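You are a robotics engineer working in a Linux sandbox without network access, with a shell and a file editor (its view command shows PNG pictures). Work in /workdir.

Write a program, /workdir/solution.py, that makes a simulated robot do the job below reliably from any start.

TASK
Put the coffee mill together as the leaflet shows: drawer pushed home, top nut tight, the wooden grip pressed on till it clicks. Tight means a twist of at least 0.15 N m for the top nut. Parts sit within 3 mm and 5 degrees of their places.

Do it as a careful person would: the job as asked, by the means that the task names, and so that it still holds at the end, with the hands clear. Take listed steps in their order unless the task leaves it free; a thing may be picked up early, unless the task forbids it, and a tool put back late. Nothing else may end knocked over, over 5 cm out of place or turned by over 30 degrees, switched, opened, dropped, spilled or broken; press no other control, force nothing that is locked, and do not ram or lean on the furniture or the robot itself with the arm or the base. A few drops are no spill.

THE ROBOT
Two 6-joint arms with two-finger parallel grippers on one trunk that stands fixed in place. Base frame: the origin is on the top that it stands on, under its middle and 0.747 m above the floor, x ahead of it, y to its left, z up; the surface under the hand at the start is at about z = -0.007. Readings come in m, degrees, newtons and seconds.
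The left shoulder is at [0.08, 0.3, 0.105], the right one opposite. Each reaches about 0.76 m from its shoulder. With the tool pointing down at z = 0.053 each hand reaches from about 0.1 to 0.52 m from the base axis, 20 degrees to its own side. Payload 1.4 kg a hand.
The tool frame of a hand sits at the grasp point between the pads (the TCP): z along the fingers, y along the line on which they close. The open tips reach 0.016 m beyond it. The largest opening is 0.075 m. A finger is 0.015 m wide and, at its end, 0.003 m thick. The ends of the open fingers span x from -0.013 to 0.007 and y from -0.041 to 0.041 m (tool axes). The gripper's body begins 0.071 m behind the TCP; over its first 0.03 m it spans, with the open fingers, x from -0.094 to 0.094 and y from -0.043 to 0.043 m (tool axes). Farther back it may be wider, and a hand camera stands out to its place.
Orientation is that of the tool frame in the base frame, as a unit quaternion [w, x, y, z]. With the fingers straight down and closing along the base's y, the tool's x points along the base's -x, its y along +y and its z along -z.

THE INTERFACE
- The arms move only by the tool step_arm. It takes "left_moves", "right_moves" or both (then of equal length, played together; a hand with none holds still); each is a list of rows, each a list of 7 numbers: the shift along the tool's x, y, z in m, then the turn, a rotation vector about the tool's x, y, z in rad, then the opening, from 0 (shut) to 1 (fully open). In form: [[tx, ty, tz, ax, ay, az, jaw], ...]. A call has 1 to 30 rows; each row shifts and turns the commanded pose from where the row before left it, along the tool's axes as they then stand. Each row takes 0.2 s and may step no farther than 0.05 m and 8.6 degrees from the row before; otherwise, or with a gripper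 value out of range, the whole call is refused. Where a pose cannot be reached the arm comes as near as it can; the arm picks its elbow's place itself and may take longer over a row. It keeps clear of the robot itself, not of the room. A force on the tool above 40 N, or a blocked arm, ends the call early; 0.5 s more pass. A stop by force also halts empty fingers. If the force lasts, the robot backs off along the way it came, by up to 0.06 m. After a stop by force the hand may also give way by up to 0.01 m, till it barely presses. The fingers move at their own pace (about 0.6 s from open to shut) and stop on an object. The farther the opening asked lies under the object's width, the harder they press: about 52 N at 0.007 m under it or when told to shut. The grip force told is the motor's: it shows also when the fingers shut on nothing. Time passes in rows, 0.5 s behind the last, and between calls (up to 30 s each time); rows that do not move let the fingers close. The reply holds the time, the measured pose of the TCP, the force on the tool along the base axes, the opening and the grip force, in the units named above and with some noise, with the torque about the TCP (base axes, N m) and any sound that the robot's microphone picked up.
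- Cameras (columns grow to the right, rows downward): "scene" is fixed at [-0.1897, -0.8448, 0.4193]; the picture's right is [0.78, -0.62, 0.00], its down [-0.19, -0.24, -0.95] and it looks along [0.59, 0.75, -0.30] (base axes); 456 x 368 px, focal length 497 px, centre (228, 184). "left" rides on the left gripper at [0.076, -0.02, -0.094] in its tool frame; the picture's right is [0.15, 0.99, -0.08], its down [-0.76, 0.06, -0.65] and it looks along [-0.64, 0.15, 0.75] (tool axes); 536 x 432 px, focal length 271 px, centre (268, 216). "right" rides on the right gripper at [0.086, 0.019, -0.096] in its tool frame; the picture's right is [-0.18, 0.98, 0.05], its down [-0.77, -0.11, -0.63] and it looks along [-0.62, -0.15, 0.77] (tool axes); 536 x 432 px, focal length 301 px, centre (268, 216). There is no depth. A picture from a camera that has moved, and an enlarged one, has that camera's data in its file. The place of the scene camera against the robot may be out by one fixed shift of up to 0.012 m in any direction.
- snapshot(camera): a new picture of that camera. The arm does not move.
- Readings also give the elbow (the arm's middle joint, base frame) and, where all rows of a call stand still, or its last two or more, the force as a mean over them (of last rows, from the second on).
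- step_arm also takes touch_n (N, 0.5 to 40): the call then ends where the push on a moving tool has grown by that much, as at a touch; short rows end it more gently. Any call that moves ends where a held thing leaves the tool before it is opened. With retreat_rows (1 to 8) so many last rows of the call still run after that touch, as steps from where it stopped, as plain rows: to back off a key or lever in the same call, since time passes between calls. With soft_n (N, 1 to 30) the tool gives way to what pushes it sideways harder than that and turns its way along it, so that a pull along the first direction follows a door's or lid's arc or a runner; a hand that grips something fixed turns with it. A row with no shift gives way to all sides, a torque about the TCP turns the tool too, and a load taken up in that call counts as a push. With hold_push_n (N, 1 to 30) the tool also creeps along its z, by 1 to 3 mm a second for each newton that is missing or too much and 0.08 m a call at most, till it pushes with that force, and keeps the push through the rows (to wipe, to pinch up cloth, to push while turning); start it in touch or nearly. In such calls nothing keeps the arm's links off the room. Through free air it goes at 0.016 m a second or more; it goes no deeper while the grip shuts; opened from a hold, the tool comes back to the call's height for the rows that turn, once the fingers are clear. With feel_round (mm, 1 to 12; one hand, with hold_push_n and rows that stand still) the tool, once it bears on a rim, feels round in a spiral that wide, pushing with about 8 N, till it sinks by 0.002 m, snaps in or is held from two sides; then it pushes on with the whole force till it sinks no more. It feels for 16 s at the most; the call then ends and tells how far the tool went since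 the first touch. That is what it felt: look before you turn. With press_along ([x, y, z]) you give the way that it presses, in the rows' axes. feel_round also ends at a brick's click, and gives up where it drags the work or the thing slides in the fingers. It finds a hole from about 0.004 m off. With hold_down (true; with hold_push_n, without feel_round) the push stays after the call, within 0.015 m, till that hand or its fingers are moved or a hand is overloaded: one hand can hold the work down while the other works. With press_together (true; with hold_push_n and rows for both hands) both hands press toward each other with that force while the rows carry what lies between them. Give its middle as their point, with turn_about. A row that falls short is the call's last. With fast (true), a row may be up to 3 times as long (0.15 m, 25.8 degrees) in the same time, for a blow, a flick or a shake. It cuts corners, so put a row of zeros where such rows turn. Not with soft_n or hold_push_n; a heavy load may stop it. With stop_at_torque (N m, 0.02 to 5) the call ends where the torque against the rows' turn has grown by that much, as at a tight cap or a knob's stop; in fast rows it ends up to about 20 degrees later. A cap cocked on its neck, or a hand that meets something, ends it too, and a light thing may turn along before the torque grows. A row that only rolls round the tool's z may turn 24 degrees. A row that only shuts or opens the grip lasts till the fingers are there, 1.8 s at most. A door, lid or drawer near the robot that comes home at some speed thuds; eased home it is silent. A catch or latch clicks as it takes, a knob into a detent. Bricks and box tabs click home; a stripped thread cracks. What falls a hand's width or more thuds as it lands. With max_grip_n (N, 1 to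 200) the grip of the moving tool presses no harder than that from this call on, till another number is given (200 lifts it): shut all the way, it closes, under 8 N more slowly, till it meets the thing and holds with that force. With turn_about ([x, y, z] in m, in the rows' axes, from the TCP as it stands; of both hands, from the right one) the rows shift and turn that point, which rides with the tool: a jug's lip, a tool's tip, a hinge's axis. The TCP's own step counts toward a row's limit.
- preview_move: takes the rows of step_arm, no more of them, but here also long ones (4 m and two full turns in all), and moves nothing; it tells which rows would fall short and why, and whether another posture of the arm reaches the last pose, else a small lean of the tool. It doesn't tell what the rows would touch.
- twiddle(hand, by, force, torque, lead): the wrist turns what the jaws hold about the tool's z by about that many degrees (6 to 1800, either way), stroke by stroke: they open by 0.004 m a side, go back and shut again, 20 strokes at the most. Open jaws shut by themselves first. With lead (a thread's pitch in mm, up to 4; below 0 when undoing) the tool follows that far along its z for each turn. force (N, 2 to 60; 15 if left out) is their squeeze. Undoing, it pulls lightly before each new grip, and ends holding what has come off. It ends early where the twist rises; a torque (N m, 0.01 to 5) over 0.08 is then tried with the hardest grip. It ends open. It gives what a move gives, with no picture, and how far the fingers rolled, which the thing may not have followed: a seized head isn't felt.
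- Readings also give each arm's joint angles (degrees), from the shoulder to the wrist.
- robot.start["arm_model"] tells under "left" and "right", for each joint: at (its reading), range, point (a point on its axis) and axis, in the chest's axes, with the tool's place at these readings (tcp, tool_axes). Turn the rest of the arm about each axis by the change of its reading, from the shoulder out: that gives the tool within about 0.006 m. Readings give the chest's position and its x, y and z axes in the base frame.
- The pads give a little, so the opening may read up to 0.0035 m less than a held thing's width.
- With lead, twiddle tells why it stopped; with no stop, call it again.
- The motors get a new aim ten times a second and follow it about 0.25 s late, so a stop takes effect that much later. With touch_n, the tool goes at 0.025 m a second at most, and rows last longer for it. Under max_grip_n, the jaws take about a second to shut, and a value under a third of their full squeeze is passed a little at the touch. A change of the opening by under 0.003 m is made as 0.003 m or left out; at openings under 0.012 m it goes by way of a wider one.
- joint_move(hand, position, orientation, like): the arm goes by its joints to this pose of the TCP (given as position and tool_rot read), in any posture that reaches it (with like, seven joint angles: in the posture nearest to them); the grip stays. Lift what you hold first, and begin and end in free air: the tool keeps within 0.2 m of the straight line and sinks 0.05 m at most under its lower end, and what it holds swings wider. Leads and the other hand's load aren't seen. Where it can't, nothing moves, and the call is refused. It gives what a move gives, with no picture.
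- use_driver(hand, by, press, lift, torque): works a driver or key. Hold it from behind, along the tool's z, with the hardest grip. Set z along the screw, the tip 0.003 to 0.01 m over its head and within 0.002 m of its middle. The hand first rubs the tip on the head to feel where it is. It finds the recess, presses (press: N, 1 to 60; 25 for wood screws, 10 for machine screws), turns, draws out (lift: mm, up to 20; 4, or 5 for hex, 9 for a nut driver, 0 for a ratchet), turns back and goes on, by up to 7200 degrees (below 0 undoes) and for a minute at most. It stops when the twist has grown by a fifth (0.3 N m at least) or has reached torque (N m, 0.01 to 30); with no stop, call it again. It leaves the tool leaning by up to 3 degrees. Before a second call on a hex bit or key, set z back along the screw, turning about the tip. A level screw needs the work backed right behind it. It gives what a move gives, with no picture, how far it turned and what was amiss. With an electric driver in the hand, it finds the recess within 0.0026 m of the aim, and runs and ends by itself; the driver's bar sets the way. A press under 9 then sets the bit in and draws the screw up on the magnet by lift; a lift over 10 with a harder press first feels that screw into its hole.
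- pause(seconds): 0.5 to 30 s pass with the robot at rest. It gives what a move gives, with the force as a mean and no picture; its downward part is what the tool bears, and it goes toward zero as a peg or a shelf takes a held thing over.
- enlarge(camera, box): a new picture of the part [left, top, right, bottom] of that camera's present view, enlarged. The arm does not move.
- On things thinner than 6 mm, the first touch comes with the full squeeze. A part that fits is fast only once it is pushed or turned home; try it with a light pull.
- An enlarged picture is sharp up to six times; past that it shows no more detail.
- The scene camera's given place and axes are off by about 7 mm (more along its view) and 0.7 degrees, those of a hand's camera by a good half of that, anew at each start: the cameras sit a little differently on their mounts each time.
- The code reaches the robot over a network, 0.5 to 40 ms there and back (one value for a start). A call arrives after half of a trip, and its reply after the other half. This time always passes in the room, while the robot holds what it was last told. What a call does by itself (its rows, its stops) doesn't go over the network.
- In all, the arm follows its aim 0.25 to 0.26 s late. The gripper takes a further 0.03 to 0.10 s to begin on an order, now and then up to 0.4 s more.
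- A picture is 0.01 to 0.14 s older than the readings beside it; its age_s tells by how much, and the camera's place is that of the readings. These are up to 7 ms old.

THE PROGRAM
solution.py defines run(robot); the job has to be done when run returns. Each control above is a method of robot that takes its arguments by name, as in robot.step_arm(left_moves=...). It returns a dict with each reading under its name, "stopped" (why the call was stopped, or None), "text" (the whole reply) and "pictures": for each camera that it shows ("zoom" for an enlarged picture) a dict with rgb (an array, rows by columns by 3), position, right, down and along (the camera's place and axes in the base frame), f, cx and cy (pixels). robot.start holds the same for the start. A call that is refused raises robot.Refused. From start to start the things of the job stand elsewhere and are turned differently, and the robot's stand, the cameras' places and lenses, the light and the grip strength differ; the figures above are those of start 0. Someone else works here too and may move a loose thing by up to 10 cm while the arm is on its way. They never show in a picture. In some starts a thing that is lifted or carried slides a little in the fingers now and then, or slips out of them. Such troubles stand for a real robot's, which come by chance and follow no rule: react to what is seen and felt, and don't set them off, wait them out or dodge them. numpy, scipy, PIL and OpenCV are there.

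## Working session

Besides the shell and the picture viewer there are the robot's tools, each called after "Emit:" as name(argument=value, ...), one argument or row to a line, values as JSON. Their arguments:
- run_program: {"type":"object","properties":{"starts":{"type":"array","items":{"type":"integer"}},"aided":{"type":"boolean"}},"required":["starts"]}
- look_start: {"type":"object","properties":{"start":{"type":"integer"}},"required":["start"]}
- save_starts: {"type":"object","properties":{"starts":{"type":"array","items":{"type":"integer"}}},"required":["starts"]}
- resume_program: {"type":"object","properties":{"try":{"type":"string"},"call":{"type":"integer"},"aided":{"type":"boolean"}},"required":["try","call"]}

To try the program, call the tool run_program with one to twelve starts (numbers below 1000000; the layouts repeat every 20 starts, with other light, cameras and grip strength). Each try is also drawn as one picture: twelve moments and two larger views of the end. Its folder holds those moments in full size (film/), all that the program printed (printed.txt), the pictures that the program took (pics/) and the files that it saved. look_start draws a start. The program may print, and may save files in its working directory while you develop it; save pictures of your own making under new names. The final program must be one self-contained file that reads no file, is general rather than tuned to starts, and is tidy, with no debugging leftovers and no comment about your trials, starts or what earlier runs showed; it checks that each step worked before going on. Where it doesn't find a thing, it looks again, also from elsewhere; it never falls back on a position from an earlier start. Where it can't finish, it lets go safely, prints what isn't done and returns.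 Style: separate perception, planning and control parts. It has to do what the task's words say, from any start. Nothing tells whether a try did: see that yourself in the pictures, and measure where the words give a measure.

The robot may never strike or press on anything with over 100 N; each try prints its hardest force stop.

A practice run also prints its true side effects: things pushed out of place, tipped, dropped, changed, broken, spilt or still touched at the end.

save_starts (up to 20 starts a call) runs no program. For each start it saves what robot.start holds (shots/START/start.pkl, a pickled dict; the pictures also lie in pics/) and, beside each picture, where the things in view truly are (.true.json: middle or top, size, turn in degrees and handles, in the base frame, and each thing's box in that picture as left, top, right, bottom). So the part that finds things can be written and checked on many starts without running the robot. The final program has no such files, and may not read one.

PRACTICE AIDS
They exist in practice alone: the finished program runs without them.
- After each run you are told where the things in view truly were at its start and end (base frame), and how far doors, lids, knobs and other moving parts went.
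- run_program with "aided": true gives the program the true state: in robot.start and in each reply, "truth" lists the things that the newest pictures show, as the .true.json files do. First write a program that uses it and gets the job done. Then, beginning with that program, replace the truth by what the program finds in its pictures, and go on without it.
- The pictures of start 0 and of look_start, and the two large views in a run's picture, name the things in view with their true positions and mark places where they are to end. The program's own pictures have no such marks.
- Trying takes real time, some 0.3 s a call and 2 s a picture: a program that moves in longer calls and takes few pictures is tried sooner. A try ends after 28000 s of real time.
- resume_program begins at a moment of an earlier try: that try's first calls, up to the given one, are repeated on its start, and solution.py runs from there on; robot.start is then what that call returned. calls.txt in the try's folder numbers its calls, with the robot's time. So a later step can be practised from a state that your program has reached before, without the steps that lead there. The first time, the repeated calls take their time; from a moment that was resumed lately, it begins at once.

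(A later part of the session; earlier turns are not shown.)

```bash
cd /workdir && wc -l src/*.py && ls runs | tail -20
```

```text
    24 src/00_head.py
   164 src/10_geometry.py
   191 src/20_solids.py
    46 src/21_shapes.py
    14 src/22_gripper.py
   231 src/30_calibration.py
   233 src/32_fit.py
   110 src/34_search.py
    88 src/36_room.py
   168 src/40_scene.py
    99 src/42_tracking.py
   238 src/48_grasps.py
   413 src/50_planning.py
   290 src/60_control.py
   269 src/64_handling.py
   348 src/70_job.py
  2926 total
041_start109
041_start110
041_start111
041_start112
042_start7
042_start8
043_start113
043_start114
043_start115
043_start116
043_start117
043_start118
044_start116
045_start116
046_start119
046_start120
046_start121
046_start122
046_start123
046_start124
```

```bash
cd /workdir && cat src/70_job.py
```

```text
# ---------------------------------------------------------------------------
# The job
# ---------------------------------------------------------------------------

ATTEMPTS = 9
EASY_ENOUGH = 4.0  # a transfer that costs more is worth setting the part down somewhere better first
DRAWER_ENTRY = [(100.5, 3.3), (96, 3.3), (94, 0), (91, 1)]  # out and up (mm): against the lintel, onto the sill, in
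DRAWER_BALANCE = 38.5  # mm; a drawer that is let go farther out tips down
YAW_SEARCH = {"ring": 4 * DEG, "crank": 12 * DEG}  # how far to turn a keyed part that doesn't drop in
LET_GO = {name: (2.6, 6.5) for name in SEATED} | {  # from how high (mm) a part is left to drop home: at first, and at last
    "ring": (5, 6), "nut": (2, 2.5)}
SNUG, TIGHT = 0.13, 0.37  # N m
TIGHT_ENOUGH = 0.26  # N m; where the fingers slip on the nut, stroke after stroke, before it feels tight
HUB_TOP = (0, 0, 11.2)  # mm, on the crank
NUT_WIDTH, NUT_TRAVEL, NUT_DROP = 23 * MM, 7 * MM, 0.27 * MM  # the drop is that of one stroke


class Assembly(Handler):
    """The leaflet's steps. Each one raises Trouble unless it has seen or felt that it worked."""

    def steps(self):
        mounting = {name: (f"put the {name} on", self.mount, name) for name in SEATED}
        return [("put the drawer in", self.insert_drawer), ("push the drawer home", self.push_drawer),
                *list(mounting.values())[:-1], ("tighten the nut", self.tighten_nut), mounting["grip"],
                ("press the grip till it clicks", self.press_grip), ("check that the drawer is home", self.push_drawer)]

    def attempt(self, title, step, *arguments):
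        for count in range(ATTEMPTS):
            dbg_mark(self, title)  #DBG
            try:
                self.planner.whim = 0.5 * max(count - 1, 0)
                if count:
                    self.recover()
                if self.scene.lost:
                    self.find_lost()
                elif count in (3, 6):
                    self.review()
                return step(*arguments)
            except Trouble as trouble:
                print(f"To {title}: {trouble}.")
                dbg("TROUBLE", trouble)  #DBG
        raise Trouble(f"it didn't work in {ATTEMPTS} attempts")

    def finish(self):
        """Sets down whatever is held and takes both hands away."""
        with contextlib.suppress(Trouble):
            self.recover()
            for name in self.held_parts():
                site = aligned(settled(self.parts["mill"]), UP)
                self.carry(name, planned(self.planner.mill_move(site) if name == "mill" else self.planner.aside(name, site)))
        for arm in self.arms * 2:
            with contextlib.suppress(Trouble):
                self.park(arm)

    # Making room

    def make_room(self):
        """Brings the mill to where both arms can work on it, and moves the parts that are in the way there."""
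        fixed = {"holder", "shaft"}
        for _ in range(10):
            site, in_way = self.planner.site(fixed)
            held = self.held_parts()
            name = [*held, *in_way, "mill"][0]
            if name != "mill":
                move = self.planner.aside(name, site)
                self.carry(name, move) if move else fixed.add(name)
            elif held or not np.allclose(site, self.parts["mill"].pose):
                self.carry(name, planned(self.planner.mill_move(site)))
            else:
                return

    def plan_fitting(self, name):
        """The transfer to a part's place; if that is awkward, the part is first set down where it is easier."""
        for _ in range(3):
            transfer = self.planner.fitting(name)
            if transfer and (transfer.cost < EASY_ENOUGH or len(self.scene.group(name)) > 1):
                return transfer
            move = self.planner.aside(name, self.parts["mill"].pose)
            if move is None or transfer and transfer.cost < move.cost:
                return planned(transfer)
            self.carry(name, move)
        return planned(self.planner.fitting(name))

    # The drawer

    def drawer_out(self):
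        return drawer_out(self.parts["mill"], self.parts["drawer"].pose)

    def front(self):
        return self.parts["mill"].point([(x, -56, z) for x in (-45, 0, 45) for z in (15, 60)])

    def insert_drawer(self):
        rig, mill, drawer = self.rig, self.parts["mill"], self.parts["drawer"]
        if drawer in self.scene.stack:
            return
        if "drawer" not in self.held_parts():
            self.make_room()
        transfer = self.plan_fitting("drawer")
        arm = transfer.arm
        self.fetch("drawer", transfer, self.front())
        self.sight(arm, mill.corners())
        rig.slide(arm, drawer_pose(mill, 108, 3) @ inverse(arm.hold))
        for entry in [[(104, 3.5)]] + [DRAWER_ENTRY] * 4:
            self.sight(arm, self.front())
            dbg("out", self.drawer_out(), dbg_true("drawer"))  #DBG
            if self.drawer_out() < DRAWER_LENGTH - 2:
                break
            for out, up in entry:
                self.bring(arm, drawer_pose(mill, out, up), (0, DRAWER_LENGTH, 16), spread(1, 0.7, 1, 1), 12 if out > 100 else 2)
        for out in (70, 34, 30):
            rig.slide(arm, drawer_pose(mill, out, 1.5) @ inverse(arm.hold), 4 * MM)
            self.sight(arm, self.front())
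            dbg("out", self.drawer_out(), out, dbg_true("drawer"))  #DBG
            if self.drawer_out() > out + 10:
                raise Trouble("the drawer is stuck")
            if self.drawer_out() < DRAWER_BALANCE:
                break
        self.release(arm)
        self.scene.stack.append(drawer)

    def push_drawer(self):
        mill, drawer = self.parts["mill"], self.parts["drawer"]
        self.insert_drawer()
        for force in (1.5, 3, 5, None):
            push = planned(self.planner.push())
            arm, helper = push.arm, self.planner.other(push.arm)
            self.rig.withdraw(arm)
            self.watch(arm, push.stations, self.front())
            self.inspect(helper, "drawer")
            dbg("out", self.drawer_out(), dbg_true("drawer"))  #DBG
            if self.drawer_out() < 1.2:
                return
            if force is None:
                raise Trouble("the drawer doesn't go home")
            self.enter(arm, push.stations, push.width)
            self.inspect(arm, "drawer")
            way = drawer_pose(mill, [self.drawer_out() + 8, 0, -2], [misplacement("drawer", self.parts)[1] / MM, 0, 0]) @ push.grasp
            self.rig.slide(arm, way[0])
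            self.rig.trim(arm, way[0], way[0, :3, 3], spread(1.2, 2, 2, 2))
            self.rig.slide(arm, way[1], 3 * MM)
            arm.force = force * mill.pose[:3, 1]
            self.rig.slide(arm, way[2], 1 * MM)
            self.rig.relax(arm)
            drawer.pose = drawer_pose(mill, 0)

    # The parts on the shaft

    def inspect(self, arm, name, **scan):
        """Refines the pose of a part on the mill."""
        body = self.parts[name]
        if not refit_mounted(self.scene, name, self.views(arm, body.corners(1.3)), **scan):
            raise self.scene.lose(name)

    def mount(self, name):
        body, mill = self.parts[name], self.parts["mill"]
        if body in self.scene.stack:
            return
        if name == "crank":
            self.find_flats()
        if name == "grip":
            self.find_crank()
        transfer = self.plan_fitting(name)
        arm, yaw = transfer.arm, yaw_on(mill, transfer.stations[-1])
        self.fetch(name, transfer, self.around_gate(name))
        for station in transfer.stations[1:-1]:
            self.rig.slide(arm, station @ inverse(arm.hold))
        self.seat(arm, name, yaw)
        self.release(arm)
        self.inspect(arm, name)
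        dbg("placed", name, np.array(misplacement(name, self.parts)) / [MM, MM, DEG], dbg_true(name))  #DBG
        if not in_place(name, self.parts):
            raise Trouble(f"the {name} doesn't sit right")
        self.scene.stack.append(body)

    def around_gate(self, name):
        top = self.parts["mill"].point((0, 0, SEAT_TOP + 15)) if GATES[name][1] == "mill" else self.parts[GATES[name][1]].point(GATES[name][2])
        reach = 0.04 if GATES[name][1] == "mill" else 0.02
        return top + np.array(list(itertools.product((-reach, reach), (-reach, reach), (-0.02, 0.005))))

    def seat(self, arm, name, yaw):
        """Lowers the held part till it is seen to rest in its place."""
        for count, offset in enumerate((0, 0, 1, -1, 2, -2) if name in YAW_SEARCH else (0, 0, 0, 0)):
            turned = yaw + offset * YAW_SEARCH.get(name, 0)
            if self.over_gate(name) > -2 * MM:
                self.thread(arm, name, turned)
            else:
                higher = lifted(place_for(name, self.parts, turned), misplacement(name, self.parts)[1] + 3 * MM)
                self.rig.slide(arm, higher @ inverse(arm.hold), 3 * MM)
                self.bring(arm, higher, (0, 0, GATES[name][0]), spread(0.6, 1.5, 0.8, 1.5))
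            if self.over_gate(name) < -2 * MM:
                self.sink(arm, name, turned)
            self.sight(arm, self.around_gate(name))
            self.rig.relax(arm)
            dbg("seat", name, np.array(misplacement(name, self.parts)) / [MM, MM, DEG], dbg_true(name))  #DBG
            if misplacement(name, self.parts)[1] < np.interp(count, (0, 2), LET_GO[name]) * MM:
                return
        raise Trouble(f"the {name} doesn't go down")

    def over_gate(self, name):
        return (self.parts[name].pose - gate_for(name, self.parts, 0))[2, 3]

    def thread(self, arm, name, yaw):
        """Lines the held part up just over its gate, and swings it through with the shoulder alone."""
        body, mouth = arm.load, (0, 0, GATES[name][0])
        for height in (42 * MM, 7 * MM) if name == "shaft" and self.over_gate(name) > 0.04 else (7 * MM,):
            self.sight(arm, self.around_gate(name))
            pose = lifted(gate_for(name, self.parts, yaw), height)
            if norm(pose[:3, 3] - body.pose[:3, 3]) > 6 * MM:
                self.rig.slide(arm, pose @ inverse(arm.hold))
            self.bring(arm, pose, mouth, spread(1.5, 2.5, 1, 1))
        self.sight(arm, self.around_gate(name))
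        arc = arm.slopes(body.point(mouth))[:3, 1]
        self.bring(arm, shift(arc / arc[2] * 2.5 * MM) @ gate_for(name, self.parts, yaw), mouth, spread(0.45, 1.5, 0.8, 1), on_arc=True)
        self.rig.drive({arm: np.linspace(arm.q, arm.q - SHOULDER * (self.over_gate(name) + 6 * MM) / arc[2], 5)[1:]})
        dbg("gate", (body.pose - gate_for(name, self.parts, yaw))[:3, 3] / MM, dbg_true(name))  #DBG

    def sink(self, arm, name, yaw):
        """Slides the held part down for as long as it goes, and leaves it lightly pressed."""
        place = place_for(name, self.parts, yaw)
        while True:
            before = misplacement(name, self.parts)[1]
            height = max(before - 16 * MM, -5 * MM)
            self.rig.slide(arm, lifted(place, height) @ inverse(arm.hold), 3 * MM)
            dbg("down", (arm.load.pose - place)[:3, 3] / MM)  #DBG
            if height < -4 * MM or before - misplacement(name, self.parts)[1] < 9 * MM:
                return

    def find_flats(self):
        """Finds how the hexagon at the top of the shaft is turned."""
        points = self.parts["shaft"].point(list(itertools.product((-12, 12), (-12, 12), (112, 142))))
        if not refit_flats(self.scene, self.close_up(points, 0.17, 30 * DEG)):
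            raise self.scene.lose("mill")
        dbg("flats", yaw_on(self.parts["mill"], self.parts["shaft"].pose) / DEG % 60, dbg_true("shaft"))  #DBG

    # The nut and the grip

    def find_crank(self):
        if not refit_crank(self.scene, self.close_up(all_round(self.parts["crank"]), 0.24, 35 * DEG)):
            raise self.scene.lose("crank")
        dbg("crank", yaw_on(self.parts["mill"], self.parts["crank"].pose) / DEG, dbg_true("crank"))  #DBG

    def tighten_nut(self):
        """One hand stands in the crank's way; the other turns the nut, stroke by stroke, till its twist is high."""
        self.mount("nut")
        self.find_crank()
        rig, nut, work = self.rig, self.parts["nut"], planned(self.planner.nut_work())
        arm, helper = work.arm, self.planner.other(work.arm)
        self.enter(helper, work.post)
        rig.slide(helper, work.post[1])
        self.enter(arm, work.way, opening_for(NUT_WIDTH))
        self.inspect(arm, "nut")
        rig.slide(arm, nut_tools(nut, work.yaw, work.pitch))
        friction, twists = self.stroke(work, 0), [0] * 6
        while min(twists[-2:]) < TIGHT and min(twists[-6:]) < TIGHT_ENOUGH:
            if len(twists) > 50:
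                raise Trouble("the nut doesn't get tight")
            firm = twists[-1] > SNUG or misplacement("nut", self.parts)[1] < 1.2 * MM - NUT_TRAVEL
            twists.append(self.stroke(work, FULL_SQUEEZE if firm else 15, friction))
            if twists[-1] < TIGHT_ENOUGH:
                nut.pose = lifted(nut.pose, -NUT_DROP)
            if len(twists) == 8:
                refit_crank(self.scene, self.views(arm, all_round(self.parts["crank"])))
            if len(twists) % 4 == 0 or firm:
                refit_mounted(self.scene, "nut", self.views(arm, nut.corners(1.6)))
            dbg("stroke", len(twists) - 6, twists[-1], np.array(misplacement("nut", self.parts)) / [MM, MM, DEG], dbg_true("nut"), friction)  #DBG
        for name in SPINDLE[:-1]:
            self.parts[name].pose = place_for(name, self.parts, yaw_on(self.parts["mill"], self.parts[name].pose))
        nut.pose = lifted(nut.pose, -NUT_TRAVEL)
        self.find_crank()
        self.inspect(arm, "nut")
        dbg("placed", "nut", np.array(misplacement("nut", self.parts)) / [MM, MM, DEG], dbg_true("nut"))  #DBG
        dbg("TEXT", "nutgap %.1f" % ((nut.pose[2, 3] - self.parts["crank"].point(HUB_TOP)[2]) / MM))  #DBG
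        if nut.pose[2, 3] > self.parts["crank"].point(HUB_TOP)[2] + 2 * MM:
            raise Trouble("the nut is stuck before it is down")

    def stroke(self, work, squeeze, friction=0.0):
        """Turns the hand back, grips the nut, turns it and lets go; returns the twist beyond the wrist's friction.

        A light grip slips before the mill is dragged round, and with no grip it is the friction itself that is felt.
        """
        rig, arm, helper, nut = self.rig, work.arm, self.planner.other(work.arm), self.parts["nut"]
        tools = nut_tools(nut, work.yaw + STROKE, work.pitch)
        path = arm.joints_at(tools)
        rig.drive({arm: path[norm(path - arm.q, axis=1).argmin()::-1]})
        if squeeze:
            rig.trim(arm, tools[0], apply(tools[0], PAD), spread(1.2, 1.2, 1.5, 3), tries=6)
            rig.set_gap(arm, 0, squeeze)
            if abs(arm.gap - NUT_WIDTH * nut.scale) > 2.5 * MM:
                raise Trouble("the fingers missed the nut")
        twists = []
        with contextlib.suppress(Slip):
            for leg in np.linspace(path[:-1], path[1:], 4, axis=1) if squeeze == FULL_SQUEEZE else [path]:
                rig.drive({arm: np.vstack([leg[1:], leg[[-1, -1, -1]]]), helper: helper.joints_at(work.post[[1, 1]])})
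                twists.append(rig.twist(arm) - friction)
                if squeeze == FULL_SQUEEZE: dbg("hard", len(twists), twists[-1], rig.twist(helper), arm.gap / MM, dbg_true("nut"), dbg_true("crank"))  #DBG
                if twists[-1] > TIGHT:
                    break
                helper.force = max(twists[-1], 0) / POST_RADIUS * apply(turn(2, work.azimuth), [0, 1, 0])
                arm.force = -helper.force  # between them the hands bear the twist, so that the mill isn't shoved
        rig.relax(arm, helper)
        rig.set_gap(arm, opening_for(NUT_WIDTH))
        return max(twists, default=1.5 * SNUG)

    def press_grip(self):
        """Squeezes the grip and the crank's end together between the fingers, so that the mill bears nothing."""
        self.mount("grip")
        rig, clamp = self.rig, planned(self.planner.clamp())
        arm, crank = clamp.arm, self.parts["crank"]
        rig.withdraw(arm)
        self.watch(arm, clamp.stations, self.parts["grip"].corners())
        self.enter(arm, clamp.stations, FULL_GAP)
        self.inspect(arm, "grip")
        tool = crank.pose @ clamp.grasp
        rig.slide(arm, tool)
        rig.trim(arm, tool, apply(tool, PAD), spread(1.2, 1.2, 2, 2))
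        clicks = rig.clicks
        for squeeze in (10, 25, 45, FULL_SQUEEZE):
            rig.set_gap(arm, 0, squeeze)
            dbg("squeeze", squeeze, arm.gap / MM / crank.scale, rig.clicks)  #DBG
            if rig.clicks > clicks:
                break
        home = rig.clicks > clicks or 41.5 * MM < arm.gap / crank.scale < 43 * MM
        rig.set_gap(arm, FULL_GAP)
        rig.withdraw(arm)
        self.inspect(arm, "grip")
        if not home or not in_place("grip", self.parts):
            raise Trouble("the grip didn't click home")


def planned(plan):
    if plan is None:
        raise Trouble("neither arm can get at it")
    return plan


def run(robot):
    job = Assembly(robot)
    to_do = job.steps()
    try:
        job.survey()
        while to_do:
            job.attempt(*to_do[0])
            del to_do[0]
    except (Trouble, robot.Refused) as trouble:
        print(f"Giving up: {trouble}.")
    if job.scene.room is not None:
        job.finish()
    print("Not done: " + "; ".join(step[0] for step in to_do) + "." if to_do else "The mill is put together.")
```

```bash
cd /workdir && cat src/64_handling.py src/60_control.py
```

```text
# ---------------------------------------------------------------------------
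# Control: looking for parts, taking them and letting them go
# ---------------------------------------------------------------------------

SURVEY = np.array([
    [0, 0, 80, 75, 0, 0], [40, -25, 100, 80, 15, 80], [35, -25, 110, 80, -50, 100], [5, -10, 105, 75, -40, 105],
    [5, -30, 115, 75, -60, 100], [-50, -20, 65, 80, -30, 105], [-65, -20, 110, 75, -60, 75], [-25, -10, 95, 45, 0, 0],
    [60, -15, 95, 75, 10, -65], [50, -20, 75, 80, -5, -105], [45, -35, 110, 75, -5, -110], [55, -30, 105, 80, 20, -90],
    [40, -10, 95, 75, 40, -95], [50, 15, 70, 75, 45, -105], [40, -5, 45, 75, 60, -105], [-5, 10, 75, 80, 50, -100],
    [-5, -15, 90, 80, 60, -100], [-20, -35, 110, 75, 50, -100], [-25, -25, 100, 80, 15, -105],
    [15, -35, 120, 80, 30, -105], [50, -35, 125, 65, 60, -90], [45, 0, 100, 40, 50, -100]]) * DEG
PARKED = np.array([5, -25, 90, 78, 0, 0]) * DEG


def mirrored(arm, q):
    """The left arm's joint angles, or their mirror image for the right arm."""
    sign = SIDES[arm.side]
    return q * [sign, 1, 1, 1, sign, sign]


class Handler:
    """Moves the arms about the scene, and keeps the scene up to date."""

    def __init__(self, robot):
        self.rig, self.scene = Rig(robot), Scene()
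        self.arms, self.parts = self.rig.arms, self.scene.parts
        self.planner = Planner(self.scene, self.arms)

    def free_arms(self):
        return [arm for arm in self.arms if arm.load is None]

    def held_parts(self):
        return [self.scene.name_of(arm.load) for arm in self.arms if arm.load is not None]

    def loose_parts(self):
        """The parts that rest on the table by themselves."""
        return [name for name, body in self.parts.items() if body not in self.scene.stack
                and name not in self.held_parts() and body.skin()[:, 2].min() < 4 * MM]

    # Getting about

    def leave(self, arm):
        """Backs an arm out into free air. Empty fingers then shut as it sets off, unless something is between them."""
        self.rig.withdraw(arm)
        if arm.load is None and nearest(self.parts.values(), finger_balls(arm, arm.q, 0)) > 2 * MM:
            arm.opening = 0

    def go(self, arm, q, opening=0):
        """Takes an arm to a posture, and there opens its empty fingers; the other arm makes way if it has to."""
        self.leave(arm)
        other = self.planner.other(arm)
        if apart(cover(arm, q, opening), cover(other, other.q, other.gap)) < 8 * MM:
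            self.park(other)
        try:
            route = self.planner.route(arm, q)
        except Trouble:
            self.park(other)
            route = self.planner.route(arm, q, 8 * MM)
        self.rig.travel({arm: route})
        if arm.load is None and opening != arm.opening:
            self.rig.set_gap(arm, opening)

    def park(self, arm):
        self.leave(arm)
        self.rig.travel({arm: self.planner.route(arm, mirrored(arm, PARKED))})

    def enter(self, arm, way, opening=0):
        """Takes an arm to the beginning of a way in, which it will also leave by."""
        self.go(arm, arm.joints_at(way[0]), opening)
        arm.way = way

    def watch(self, arm, tools, points, elevation=25 * DEG):
        """Takes the other arm clear of this arm's way through some tool poses, to see the points from another side."""
        helper, q = self.planner.other(arm), arm.joints_at(tools)
        swept = cover(arm, np.vstack([np.linspace(q[0], q[1], 6), q[2:]]), FULL_GAP)
        own = unit((tools[-1] @ arm.calibration.mount)[:3, 3] - tools[-1, :3, 3])
        blockers = [*self.scene.stack, *gripper_bodies(tools[-1], 0.03)]
        self.go(helper, self.planner.viewpoint(helper, points, 0.27, elevation, lambda ways: -4 * (ways @ own) ** 2,
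                                               blockers, swept))

    # Looking

    def survey(self):
        """Looks the table over with both hands' cameras, calibrates the arms, and finds the parts and all else."""
        rig, scene = self.rig, self.scene
        views = [rig.look(arm) for arm in self.arms]
        rig.travel({arm: [arm.joints_at(lifted(arm.tool, 0.035) @ turn(1, -4 * DEG))] for arm in self.arms})
        for count, q in enumerate(SURVEY):
            for arm in self.arms:
                arm.opening = FULL_GAP * (count < 2)
            rig.travel({arm: [mirrored(arm, q)] for arm in self.arms})
            views += [rig.look(arm) for arm in self.arms]
        points = calibrate(views)
        scene.lost = set(LOOKS)
        scene.search_lost(EdgeVolume(views, WORK_AREA))
        if len(scene.parts) < 3:
            raise Trouble("the mill's parts aren't on the table")
        points = apply(scene.level(views, [arm.calibration for arm in self.arms]), points)
        scene.room = Room(views, points, list(self.parts.values()))

    def find_lost(self):
        """Looks for the lost parts: where they may have dropped in, around where they were, and all over the table."""
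        scene = self.scene
        for look in (self.look_in_seat, self.look_around, self.look_everywhere):
            for name in LOOKS:
                if name in scene.lost and (name in self.parts or look == self.look_everywhere):
                    look(name)
        scene.room.admit(self.parts.values())

    def look_in_seat(self, name):
        body = self.parts[name]
        for seat in seats_for(name, self.parts):
            last_seen, body.pose = body.pose, seat
            if refit_fallen(self.scene, name, self.close_up(all_round(body), 0.24, 35 * DEG)):
                self.scene.lost.discard(name)
                self.scene.stack += [body] * in_place(name, self.parts)
                return
            body.pose = last_seen

    def look_around(self, name):
        spot, views = self.parts[name].middle() * [1, 1, 0.3], []
        for arm in self.arms:
            self.park(arm)
        for arm in self.free_arms():
            for way in apply(turn(2, heading(arm.shoulder - spot) + np.array([-1.4, 0, 1.4])), [1, 0, 0]):
                self.go(arm, self.planner.viewpoint(arm, [spot], 0.33, 55 * DEG, lambda ways: 5 * ways @ way, floor=0.16))
                views.append(self.rig.look(arm))
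            self.park(arm)
        self.pick_out(EdgeVolume(views, spot[:2] + [[-0.2], [0.2]]))

    def look_everywhere(self, name):
        self.pick_out(self.overview())
        if name in self.scene.lost:
            raise Trouble(f"can't find the {name}")

    def review(self):
        """Looks whether the loose parts are still where they were, and notes where those are that have gone."""
        scene, volume = self.scene, self.overview()
        for name in self.loose_parts():
            before = [(thing, thing.pose) for thing in (*self.parts.values(), *volume.views)]
            views = nearest_views(volume.views, self.parts[name].middle(), 6)
            if len(views) > 1 and not refit_standing(scene, name, views):
                scene.lose(name)
            restore(before)
        self.pick_out(volume)
        scene.lost.clear()

    def overview(self):
        views = []
        for arm in self.free_arms():
            postures = mirrored(arm, SURVEY)
            for q in postures[self.planner.clearance(arm, postures, 0) > 25 * MM]:
                self.go(arm, q)
                views.append(self.rig.look(arm))
            self.park(arm)
        return EdgeVolume(views, WORK_AREA)

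    def pick_out(self, volume):
        """Searches some pictures for the lost parts, and takes a closer look at each find."""
        dbg_mark(self, volume)  #DBG
        for name in self.scene.search_lost(volume):
            views = self.close_up(self.parts[name].corners(1.5), 0.3, 50 * DEG, floor=0.16)
            if not refit_standing(self.scene, name, views, 0.1):
                self.scene.lose(name)

    def close_up(self, points, distance, elevation, floor=0.06):
        for arm in self.free_arms():
            self.go(arm, self.planner.viewpoint(arm, points, distance, elevation, None, self.scene.stack, floor=floor))
        return self.views(self.free_arms()[0], points)

    def views(self, arm, points):
        """Close pictures of some points from this arm's camera, and from the other one if it sees them."""
        other = self.planner.other(arm)
        views = [self.rig.look(a, points) for a in (arm, other) if a is arm or self.rig.sees(a, points)]
        for view, onlooker in zip(views, (other, arm)):
            view.others = gripper_bodies(onlooker.tool, onlooker.gap)
        return views

    def confirm(self, arm, name):
        """Checks that a part on the table is still where it was, and refines its pose."""
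        body = self.parts[name]
        before = body.skin()
        if not refit_standing(self.scene, name, self.views(arm, np.vstack([b.corners() for b in self.scene.group(name)]))):
            raise self.scene.lose(name)
        if norm(body.skin() - before, axis=1).max() > 8 * MM:
            raise Trouble(f"the {name} has shifted")

    def sight(self, arm, focus=()):
        """Refines how the held part sits in the hand and, with points to focus on there, where the mill is."""
        name = self.scene.name_of(arm.load)
        views = self.views(arm, np.vstack([arm.load.corners(), *focus]))
        seen = refit_held(self.scene, name, apply(arm.tool, PAD), views, len(focus) > 0)
        arm.hold = inverse(arm.tool) @ arm.load.pose
        if not seen:
            raise Trouble(f"the {name} doesn't show in the hand as it should")

    # Taking and letting go

    def take(self, name, transfer):
        rig, arm, body = self.rig, transfer.arm, self.parts[name]
        dbg("take", name, arm.side, transfer.cost, arm.joints_at(np.concatenate([[body.pose], transfer.stations[[0, -1]]]) @ transfer.grasp).ravel() / DEG)  #DBG
        tool = body.pose @ transfer.grasp
        height = hover_height(body, tool)
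        self.enter(arm, lifted(tool, np.array([height, 0])), opening_for(transfer.width))
        self.confirm(arm, name)
        tool = lifted(body.pose @ transfer.grasp, height - 5 * MM)
        rig.trim(arm, tool, apply(tool, PAD), spread(2, 4, 2, 2))
        rig.slide(arm, lifted(body.pose @ transfer.grasp, 3 * MM))
        self.confirm(arm, name)
        self.close_on(arm, name, body.pose @ transfer.grasp, transfer.width)
        arm.weight = WEIGHTS.get(name, 0.0)
        rig.withdraw(arm)
        self.sight(arm)

    def close_on(self, arm, name, tool, width):
        pad = apply(tool, PAD)
        self.rig.trim(arm, tool, pad, spread(1.2, 1.2, 1, 1))
        self.rig.set_gap(arm, 0)
        dbg("gap", arm.gap / MM, width / MM)  #DBG
        if not max(width - 4.5 * MM, 1 * MM) < arm.gap < width + 3 * MM:
            raise Trouble(f"the fingers missed the {name}")
        arm.load, arm.hold = self.parts[name], inverse(arm.tool) @ self.parts[name].pose
        arm.hold[1, 3] -= apply(inverse(arm.tool), pad)[1]

    def fetch(self, name, transfer, focus, elevation=25 * DEG):
        """Brings a part to the first station of its transfer, while the other camera watches some points."""
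        arm, body = transfer.arm, self.parts[name]
        self.watch(arm, np.concatenate([[body.pose], transfer.stations]) @ transfer.grasp, focus, elevation)
        if self.rig.sees(self.planner.other(arm), self.parts["mill"].corners()) and arm.load is not self.parts["mill"]:
            self.confirm(self.planner.other(arm), "mill")
        if arm.load is None:
            self.take(name, transfer)
        self.enter(arm, transfer.stations @ inverse(arm.hold))

    def bring(self, arm, pose, point, tolerance, tries=12, on_arc=False):
        """Trims the held part to a pose; the tolerance holds at a point (mm) of the part."""
        return self.rig.trim(arm, pose @ inverse(arm.hold), arm.load.at(pose).point(point), tolerance, tries, on_arc)

    def release(self, arm):
        arm.weight = 0.0
        self.rig.relax(arm)
        arm.unload()
        self.rig.set_gap(arm, opening_for(arm.gap - 4 * MM))

    def carry(self, name, transfer):
        """Moves a part to another place on the table."""
        arm, body, place = transfer.arm, self.parts[name], transfer.stations[-1]
        self.fetch(name, transfer, body.at(place).corners(), 40 * DEG)
        self.sight(arm)
        self.rig.slide(arm, lifted(place, 9 * MM) @ inverse(arm.hold))
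        self.bring(arm, lifted(place, 7 * MM), (0, 0, 0), spread(3, 3, 1.5, 2))
        self.rig.slide(arm, lifted(place, -3 * MM) @ inverse(arm.hold), 3 * MM)
        self.release(arm)
        body.pose = settled(body.at(aligned(body.pose, place[:3, 2])))
        if not lying(body):
            self.scene.fallen.discard(name)
        self.rig.withdraw(arm)
        self.confirm(arm, name)

    def recover(self):
        """Brings the arms back into free air after something went wrong, and notes what they have lost."""
        for arm in self.arms:
            self.rig.relax(arm)
            if arm.load is not None and arm.gap < 1 * MM:
                self.scene.lose(self.scene.name_of(arm.load))
                arm.unload()
            if arm.load is None and arm.gap > arm.opening + 2 * MM:
                self.release(arm)
            self.rig.withdraw(arm)
# ---------------------------------------------------------------------------
# Control: moving soft, sticky joints
#
# A joint only moves once its aim is a dead band ahead of it, so every aim is
# led by that much in the sense in which the joint has to go. Slow aims make a
# joint stick and jump; small corrections are therefore given as short pulses.
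# ---------------------------------------------------------------------------

DEAD_BAND = np.array([0.45, 0.4, 0.45, 0.6, 0.85, 0.6]) * DEG
DEAD_BAND_PER_LOAD = np.array([0, 0.09, 0.1, 0.5, 0.5, 0]) * DEG  # per N m of gravity torque
DROOP = np.array([0, -0.02, 0.05, 0.1, 0.55, 0]) * DEG  # per N m of gravity torque
STIFFNESS = np.array([80.0, 80.0, 80.0, 15.0, 15.0, 15.0])  # N m per radian
ROW_SHIFT, ROW_TURN, ROWS_PER_CALL = 0.048, 8.3 * DEG, 30
PULSE_SCATTER = np.array([0.14, 0.18, 0.22, 0.12, 0.1, 0.1]) * DEG
SHOULDER = np.eye(6)[1]
FULL_SQUEEZE = 200  # N, more than the fingers have
STAND = shift([0, 0, 2 * MM]) @ turn(1, -1.1 * DEG)  # the base frame against the table, till that is measured


def read_pose(side, reply):
    pose = shift(reply[f"{side}_position"])
    pose[:3, :3] = Rotation.from_quat(np.roll(reply[f"{side}_tool_rot"], -1)).as_matrix()
    return pose


def read_joints(side, reply):
    """The joint readings, refined by the tool's pose, which is told more finely."""
    sense = -SIDES[side]
    told = (np.delete(reply[f"{side}_joint angles"], 2) - [0, 0, 0, 0, 90, 0]) * [sense, 1, 1, 1, sense, sense] * DEG
    tool = tool_pose(told)
    weights = np.repeat([9, 0.8], 3)
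    miss = pose_error(tool, inverse(ARM_BASES[side]) @ read_pose(side, reply), tool[:3, 3]) * weights
    slopes = jacobian(told, tool[:3, 3]) * weights[:, None]
    return told + np.linalg.solve(slopes.T @ slopes + np.eye(6), slopes.T @ miss)


def told_camera_pose(picture):
    pose = shift(picture["position"])
    axes = np.column_stack([picture[key] for key in ("right", "down", "along")])
    pose[:3, :3] = Rotation.from_matrix(axes).as_matrix()
    return pose


def paced(start, end, speed):
    """Joint angles, one set per row, that ease from start to end at a share of the top speed."""
    poses = tool_pose(np.linspace(start, end, 9))
    steps = np.array([to_twist(step) for step in inverse(poses[:-1]) @ poses[1:]])
    rows = 8 * max(norm(steps[:, :3], axis=1).max() / ROW_SHIFT, norm(steps[:, 3:], axis=1).max() / ROW_TURN)
    share = np.linspace(0, 1, int(1.5 * rows / speed) + 3)[1:, None]
    return start + (end - start) * share ** 2 * (3 - 2 * share)


class Arm:
    """What the program knows of one arm: where it is and what it was last told."""

    def __init__(self, side, start):
        self.side = side
        mount = inverse(read_pose(side, start)) @ told_camera_pose(start["pictures"][side])
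        self.calibration = Calibration(side, STAND @ ARM_BASES[side], mount)
        self.read = self.aim = read_joints(side, start)
        self.rounding = np.eye(4)  # from the aim to the pose that the rows add up to
        self.anchored = False  # whether the aim is exactly known
        self.play = np.zeros(6)  # on which side of its backlash each joint rests
        self.sense = np.zeros(6)  # on which side of its dead band each aim lies
        self.friction = np.ones(6)  # this arm's dead bands against the usual ones
        self.boost = np.full((2, 6), 0.6 * DEG)  # what a pulse needs beyond the dead band, down and up
        self.weight, self.force = 0.0, np.zeros(3)  # what the tool has to carry, and to push with
        self.gap = self.opening = start[f"{side}_grip_width"]
        self.load, self.hold = None, np.eye(4)  # the held body and its pose in the tool frame
        self.way = []  # the tool poses by which it has come in from free air

    @property
    def q(self):
        return self.calibration.joints(self.read, self.play)

    @property
    def tool(self):
        return self.pose_at(self.q)

    @property
    def shoulder(self):
        return self.calibration.base[:3, 3]

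    @property
    def jaw(self):
        return float(np.clip(self.opening / FULL_GAP, 0, 1))

    def pose_at(self, q):
        return self.calibration.base @ tool_pose(q)

    def joints_at(self, pose):
        return joints_for(inverse(self.calibration.base) @ pose)

    def slopes(self, point):
        """How each joint moves a point that rides on the tool, and turns the tool."""
        base = self.calibration.base
        return np.kron(np.eye(2), base[:3, :3]) @ jacobian(self.q, apply(inverse(base), point))

    def load_torques(self, q):
        return (self.force + self.weight * UP) @ jacobian(q, apply(tool_pose(q), PAD))[:3]

    def dead_band(self, q):
        return self.friction * (DEAD_BAND + DEAD_BAND_PER_LOAD * np.abs(gravity_torques(q) - self.load_torques(q)))

    def aim_for(self, q, sense):
        read = q - self.calibration.errors[:6]
        read += q - self.calibration.joints(read, np.where(sense, sense, self.play))
        return read + sense * self.dead_band(q) - DROOP * gravity_torques(q) + self.load_torques(q) / STIFFNESS

    def aims_along(self, path):
        """The aims that lead the joints along a path."""
        aims, self.sense = [], np.zeros(6)
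        for before, q in itertools.pairwise([self.q, *path]):
            self.sense = np.clip(self.sense + (q - before) / (0.15 * DEG), -1, 1)
            aims.append(self.aim_for(q, self.sense))
        return aims

    def rows(self, aims):
        """Rows to a tenth of a millimetre, whose rounding errors don't add up."""
        rows, told = [], tool_pose(self.aim) @ self.rounding
        for goal in tool_pose(np.array(aims)):
            twist = to_twist(inverse(told) @ goal)
            for pose in between(told, goal, 1 + int(max(norm(twist[:3]) / ROW_SHIFT, norm(twist[3:]) / ROW_TURN))):
                rows.append([*to_twist(inverse(told) @ pose).round(4).tolist(), self.jaw])
                told = told @ from_twist(rows[-1])
        self.aim, self.rounding = aims[-1], inverse(goal) @ told
        return rows

    def update(self, reply):
        read = read_joints(self.side, reply)
        change = (read - self.read) * (np.abs(read - self.read) > 0.08 * DEG)
        self.play = np.where(np.abs(change) > 2 * DEG, self.sense, np.clip(self.play + change / BACKLASH, -1, 1))
        self.read, self.gap = read, reply[f"{self.side}_grip_width"]
        if self.load is not None:
            self.load.pose = self.tool @ self.hold

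    def unload(self):
        self.load, self.hold, self.weight = None, np.eye(4), 0.0

    def learn(self):
        """After a move through free air, corrects the dead bands by where the joints came to rest."""
        band, lag = self.dead_band(self.q), self.aim - self.aim_for(self.q, self.sense)
        dbg("learn", self.side[0], lag / DEG, self.sense, self.friction * 10, "w %.1f" % np.linalg.lstsq((jacobian(self.q, apply(tool_pose(self.q), PAD))[2] / STIFFNESS * (abs(self.sense) == 1))[:, None], lag, rcond=None)[0][0], level=4)  #DBG
        surprise = np.clip(self.sense * lag / band, -0.5, 0.5) * (np.abs(self.sense) == 1)
        self.friction = np.clip(self.friction * (1 + 0.1 * surprise), 0.6, 1.7)


class Rig:
    """The robot's two arms and hand cameras."""

    def __init__(self, robot):
        self.robot = robot
        self.arms = [Arm(side, robot.start) for side in SIDES]
        self.reply = robot.start
        self.clicks = 0  # how many the microphone has picked up

    def send(self, aims, **options):
        """Plays one list of joint aims per arm; all motions come down to this."""
        rows = {arm: arm.rows(some) for arm, some in aims.items()}
        count = max(map(len, rows.values()))
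        for arm, some in rows.items():
            some += [[0.0] * 6 + [arm.jaw]] * (count - len(some))
        for first in range(0, count, ROWS_PER_CALL):
            moves = {f"{arm.side}_moves": some[first:first + ROWS_PER_CALL] for arm, some in rows.items()}
            self.reply = self.robot.step_arm(**moves, **options)
            self.clicks += len(re.findall(r"heard:.*(snap|click)", self.reply["text"]))
            stopped = self.reply["stopped"] or "short by" in self.reply["text"] and "stopped short"
            if stopped:
                break
        for arm in self.arms:
            arm.update(self.reply)
        if stopped:
            for arm in self.arms:
                arm.aim, arm.anchored = arm.read, False
            raise (Slip if "held thing" in stopped else Trouble)(f"an arm was {stopped}")

    def anchor(self, arm):
        """Sends an arm in free air to where it is, so that its aim is known: at the start, and after a stop."""
        pose = ARM_BASES[arm.side] @ tool_pose(arm.read)
        quaternion = np.roll(Rotation.from_matrix(pose[:3, :3]).as_quat(), 1)
        with contextlib.suppress(self.robot.Refused):
            self.reply = self.robot.joint_move(hand=arm.side, position=pose[:3, 3].tolist(), orientation=quaternion.tolist(),
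                                               like=list(self.reply[f"{arm.side}_joint angles"]))
            arm.aim, arm.rounding, arm.anchored = arm.read, np.eye(4), True
            arm.update(self.reply)
        dbg("anchor", arm.side, arm.anchored)  #DBG

    def drive(self, paths, **options):
        if not all(np.all((path > JOINT_MIN - 3 * DEG) & (path < JOINT_MAX + 3 * DEG)) for path in paths.values()):
            raise Trouble("a pose is out of reach")
        self.send({arm: arm.aims_along(path) for arm, path in paths.items()}, **options)
        dbg_state(self, paths)  #DBG

    def travel(self, routes, speed=0.9):
        """Takes one arm or both through free air, by way of some joint waypoints."""
        self.drive({arm: np.vstack([paced(a, b, speed) for a, b in itertools.pairwise([arm.q, *route])])
                    for arm, route in routes.items()})
        for arm, route in routes.items():
            arm.learn() if arm.anchored else self.anchor(arm)
            if norm(arm.tool[:3, 3] - arm.pose_at(route[-1])[:3, 3]) > 0.03:
                raise Trouble(f"the {arm.side} arm didn't get where it was sent")

    def slide(self, arm, pose, step=6 * MM):
        """Moves the tool straight to a pose, by so much a row; what it holds turns about its own origin."""
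        twist = to_twist(inverse(arm.tool) @ pose)
        count = 1 + int(max(norm(twist[:3]), 0.08 * norm(twist[3:])) / step)
        self.drive({arm: arm.joints_at(between(arm.tool @ arm.hold, pose @ arm.hold, count) @ inverse(arm.hold))})

    def withdraw(self, arm):
        """Backs the tool out alongside the way by which it came in."""
        while len(arm.way) > 1:
            (outer, inner), arm.way = arm.way[-2:], arm.way[:-1]
            leg = unit(outer[:3, 3] - inner[:3, 3])
            left = (outer - arm.tool)[:3, 3] @ leg
            askew = to_twist(inverse(inner) @ arm.tool)
            goal = outer @ from_twist(askew * 25 * DEG / max(norm(askew[3:]), 25 * DEG))
            goal[:3, 3] = arm.tool[:3, 3] + left * leg
            if left > 0:
                self.slide(arm, goal, 9 * MM)

    def pulse(self, arm, nudge):
        """Kicks some joints on by a little, and learns how hard a kick each one needs."""
        before, arm.sense = arm.q, np.sign(nudge)
        side = (nudge > 0).astype(int), np.arange(6)
        peak = arm.aim_for(before + nudge, arm.sense) + arm.sense * arm.boost[side] + 0.3 * nudge
        self.send({arm: [peak, arm.aim_for(before + nudge, np.zeros(6))]})
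        short = (before + nudge - arm.q) * arm.sense
        dbg("pulse", nudge / DEG * 10, (arm.q - before) / DEG * 10, arm.boost[side] / DEG * 10, level=4)  #DBG
        gain = np.where(short > 0.7 * np.abs(nudge), 0.22 * DEG, np.clip(0.5 * short, -0.25 * DEG, 0.15 * DEG))
        arm.boost[side] = np.clip(arm.boost[side] + gain, -0.2 * DEG, 1.5 * DEG)

    def trim(self, arm, pose, point, tolerance, tries=12, on_arc=False):
        """Nudges as few joints as will do, till a point on the tool and its turn are within tolerance.

        With `on_arc`, the arc on which the shoulder swings that point counts as the vertical.
        """
        rider = apply(inverse(pose), point)
        for count in range(tries):
            here = apply(arm.tool, rider)
            slopes, measure = arm.slopes(here), np.eye(6)
            if on_arc:
                measure[:2, 2] = -slopes[:2, 1] / slopes[2, 1]
            miss = measure @ pose_error(arm.tool, pose, here) / tolerance
            slopes = measure @ slopes / tolerance[:, None]
            dbg("trim", count, miss * tolerance / [MM, MM, MM, DEG, DEG, DEG], level=2)  #DBG
            if np.abs(miss).max() < 1:
                return True
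            choices = []
            for chosen in list(itertools.product((0, 1), repeat=6))[1:]:
                nudge = np.linalg.lstsq(slopes * chosen, miss, rcond=1e-6)[0] * chosen
                choices.append((norm(miss - slopes @ nudge) ** 2 + norm(slopes * chosen * PULSE_SCATTER) ** 2, nudge))
            nudge = min(choices, key=lambda choice: choice[0])[1]
            if np.abs(nudge).max() > 1.5 * DEG:
                self.drive({arm: np.linspace(arm.q, arm.q + nudge, 3)[1:]})
            else:
                self.pulse(arm, nudge)
        return False

    def relax(self, *arms):
        """Takes the aims back to where the arms are, so that they push on nothing."""
        for arm in arms:
            arm.force = np.zeros(3)
        self.drive({arm: np.array([arm.q] * 2) for arm in arms})

    def set_gap(self, arm, opening, squeeze=FULL_SQUEEZE):
        arm.opening = opening
        self.drive({arm: np.array([arm.q] * (3 if opening else 6))}, max_grip_n=squeeze)

    def twist(self, arm):
        """The torque that works against a clockwise turn about the vertical, with the joints' friction."""
        return self.reply[f"{arm.side}_wrist_torque"][2]

    def view(self, arm, picture=None):
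        return View(picture or self.robot.start["pictures"][arm.side], arm.calibration, arm.read, arm.play, arm.gap)

    def sees(self, arm, points):
        whole = self.view(arm)
        pixels, depth = whole.project(np.array([points]))
        return np.mean((sample(whole.open_area(), pixels) == 255) & (depth > 0) & (depth < 0.5)) > 0.4

    def look(self, arm, points=None):
        """A picture from a hand's camera; with points, an enlarged one of just those."""
        if points is None:
            return self.view(arm, self.robot.snapshot(camera=arm.side)["pictures"][arm.side])
        whole = self.view(arm)
        pixels = np.clip(whole.project(points)[0], 0, whole.size)
        half = whole.size * np.clip((np.ptp(pixels, axis=0) / whole.size).max() * 1.1 + 0.06, 1 / 6, 1) / 2
        middle = np.clip((pixels.min(0) + pixels.max(0)) / 2, half, whole.size - half)
        box = np.r_[middle - half, middle + half].round().astype(int).tolist()
        return self.view(arm, self.robot.enlarge(camera=arm.side, box=box)["pictures"]["zoom"])
```

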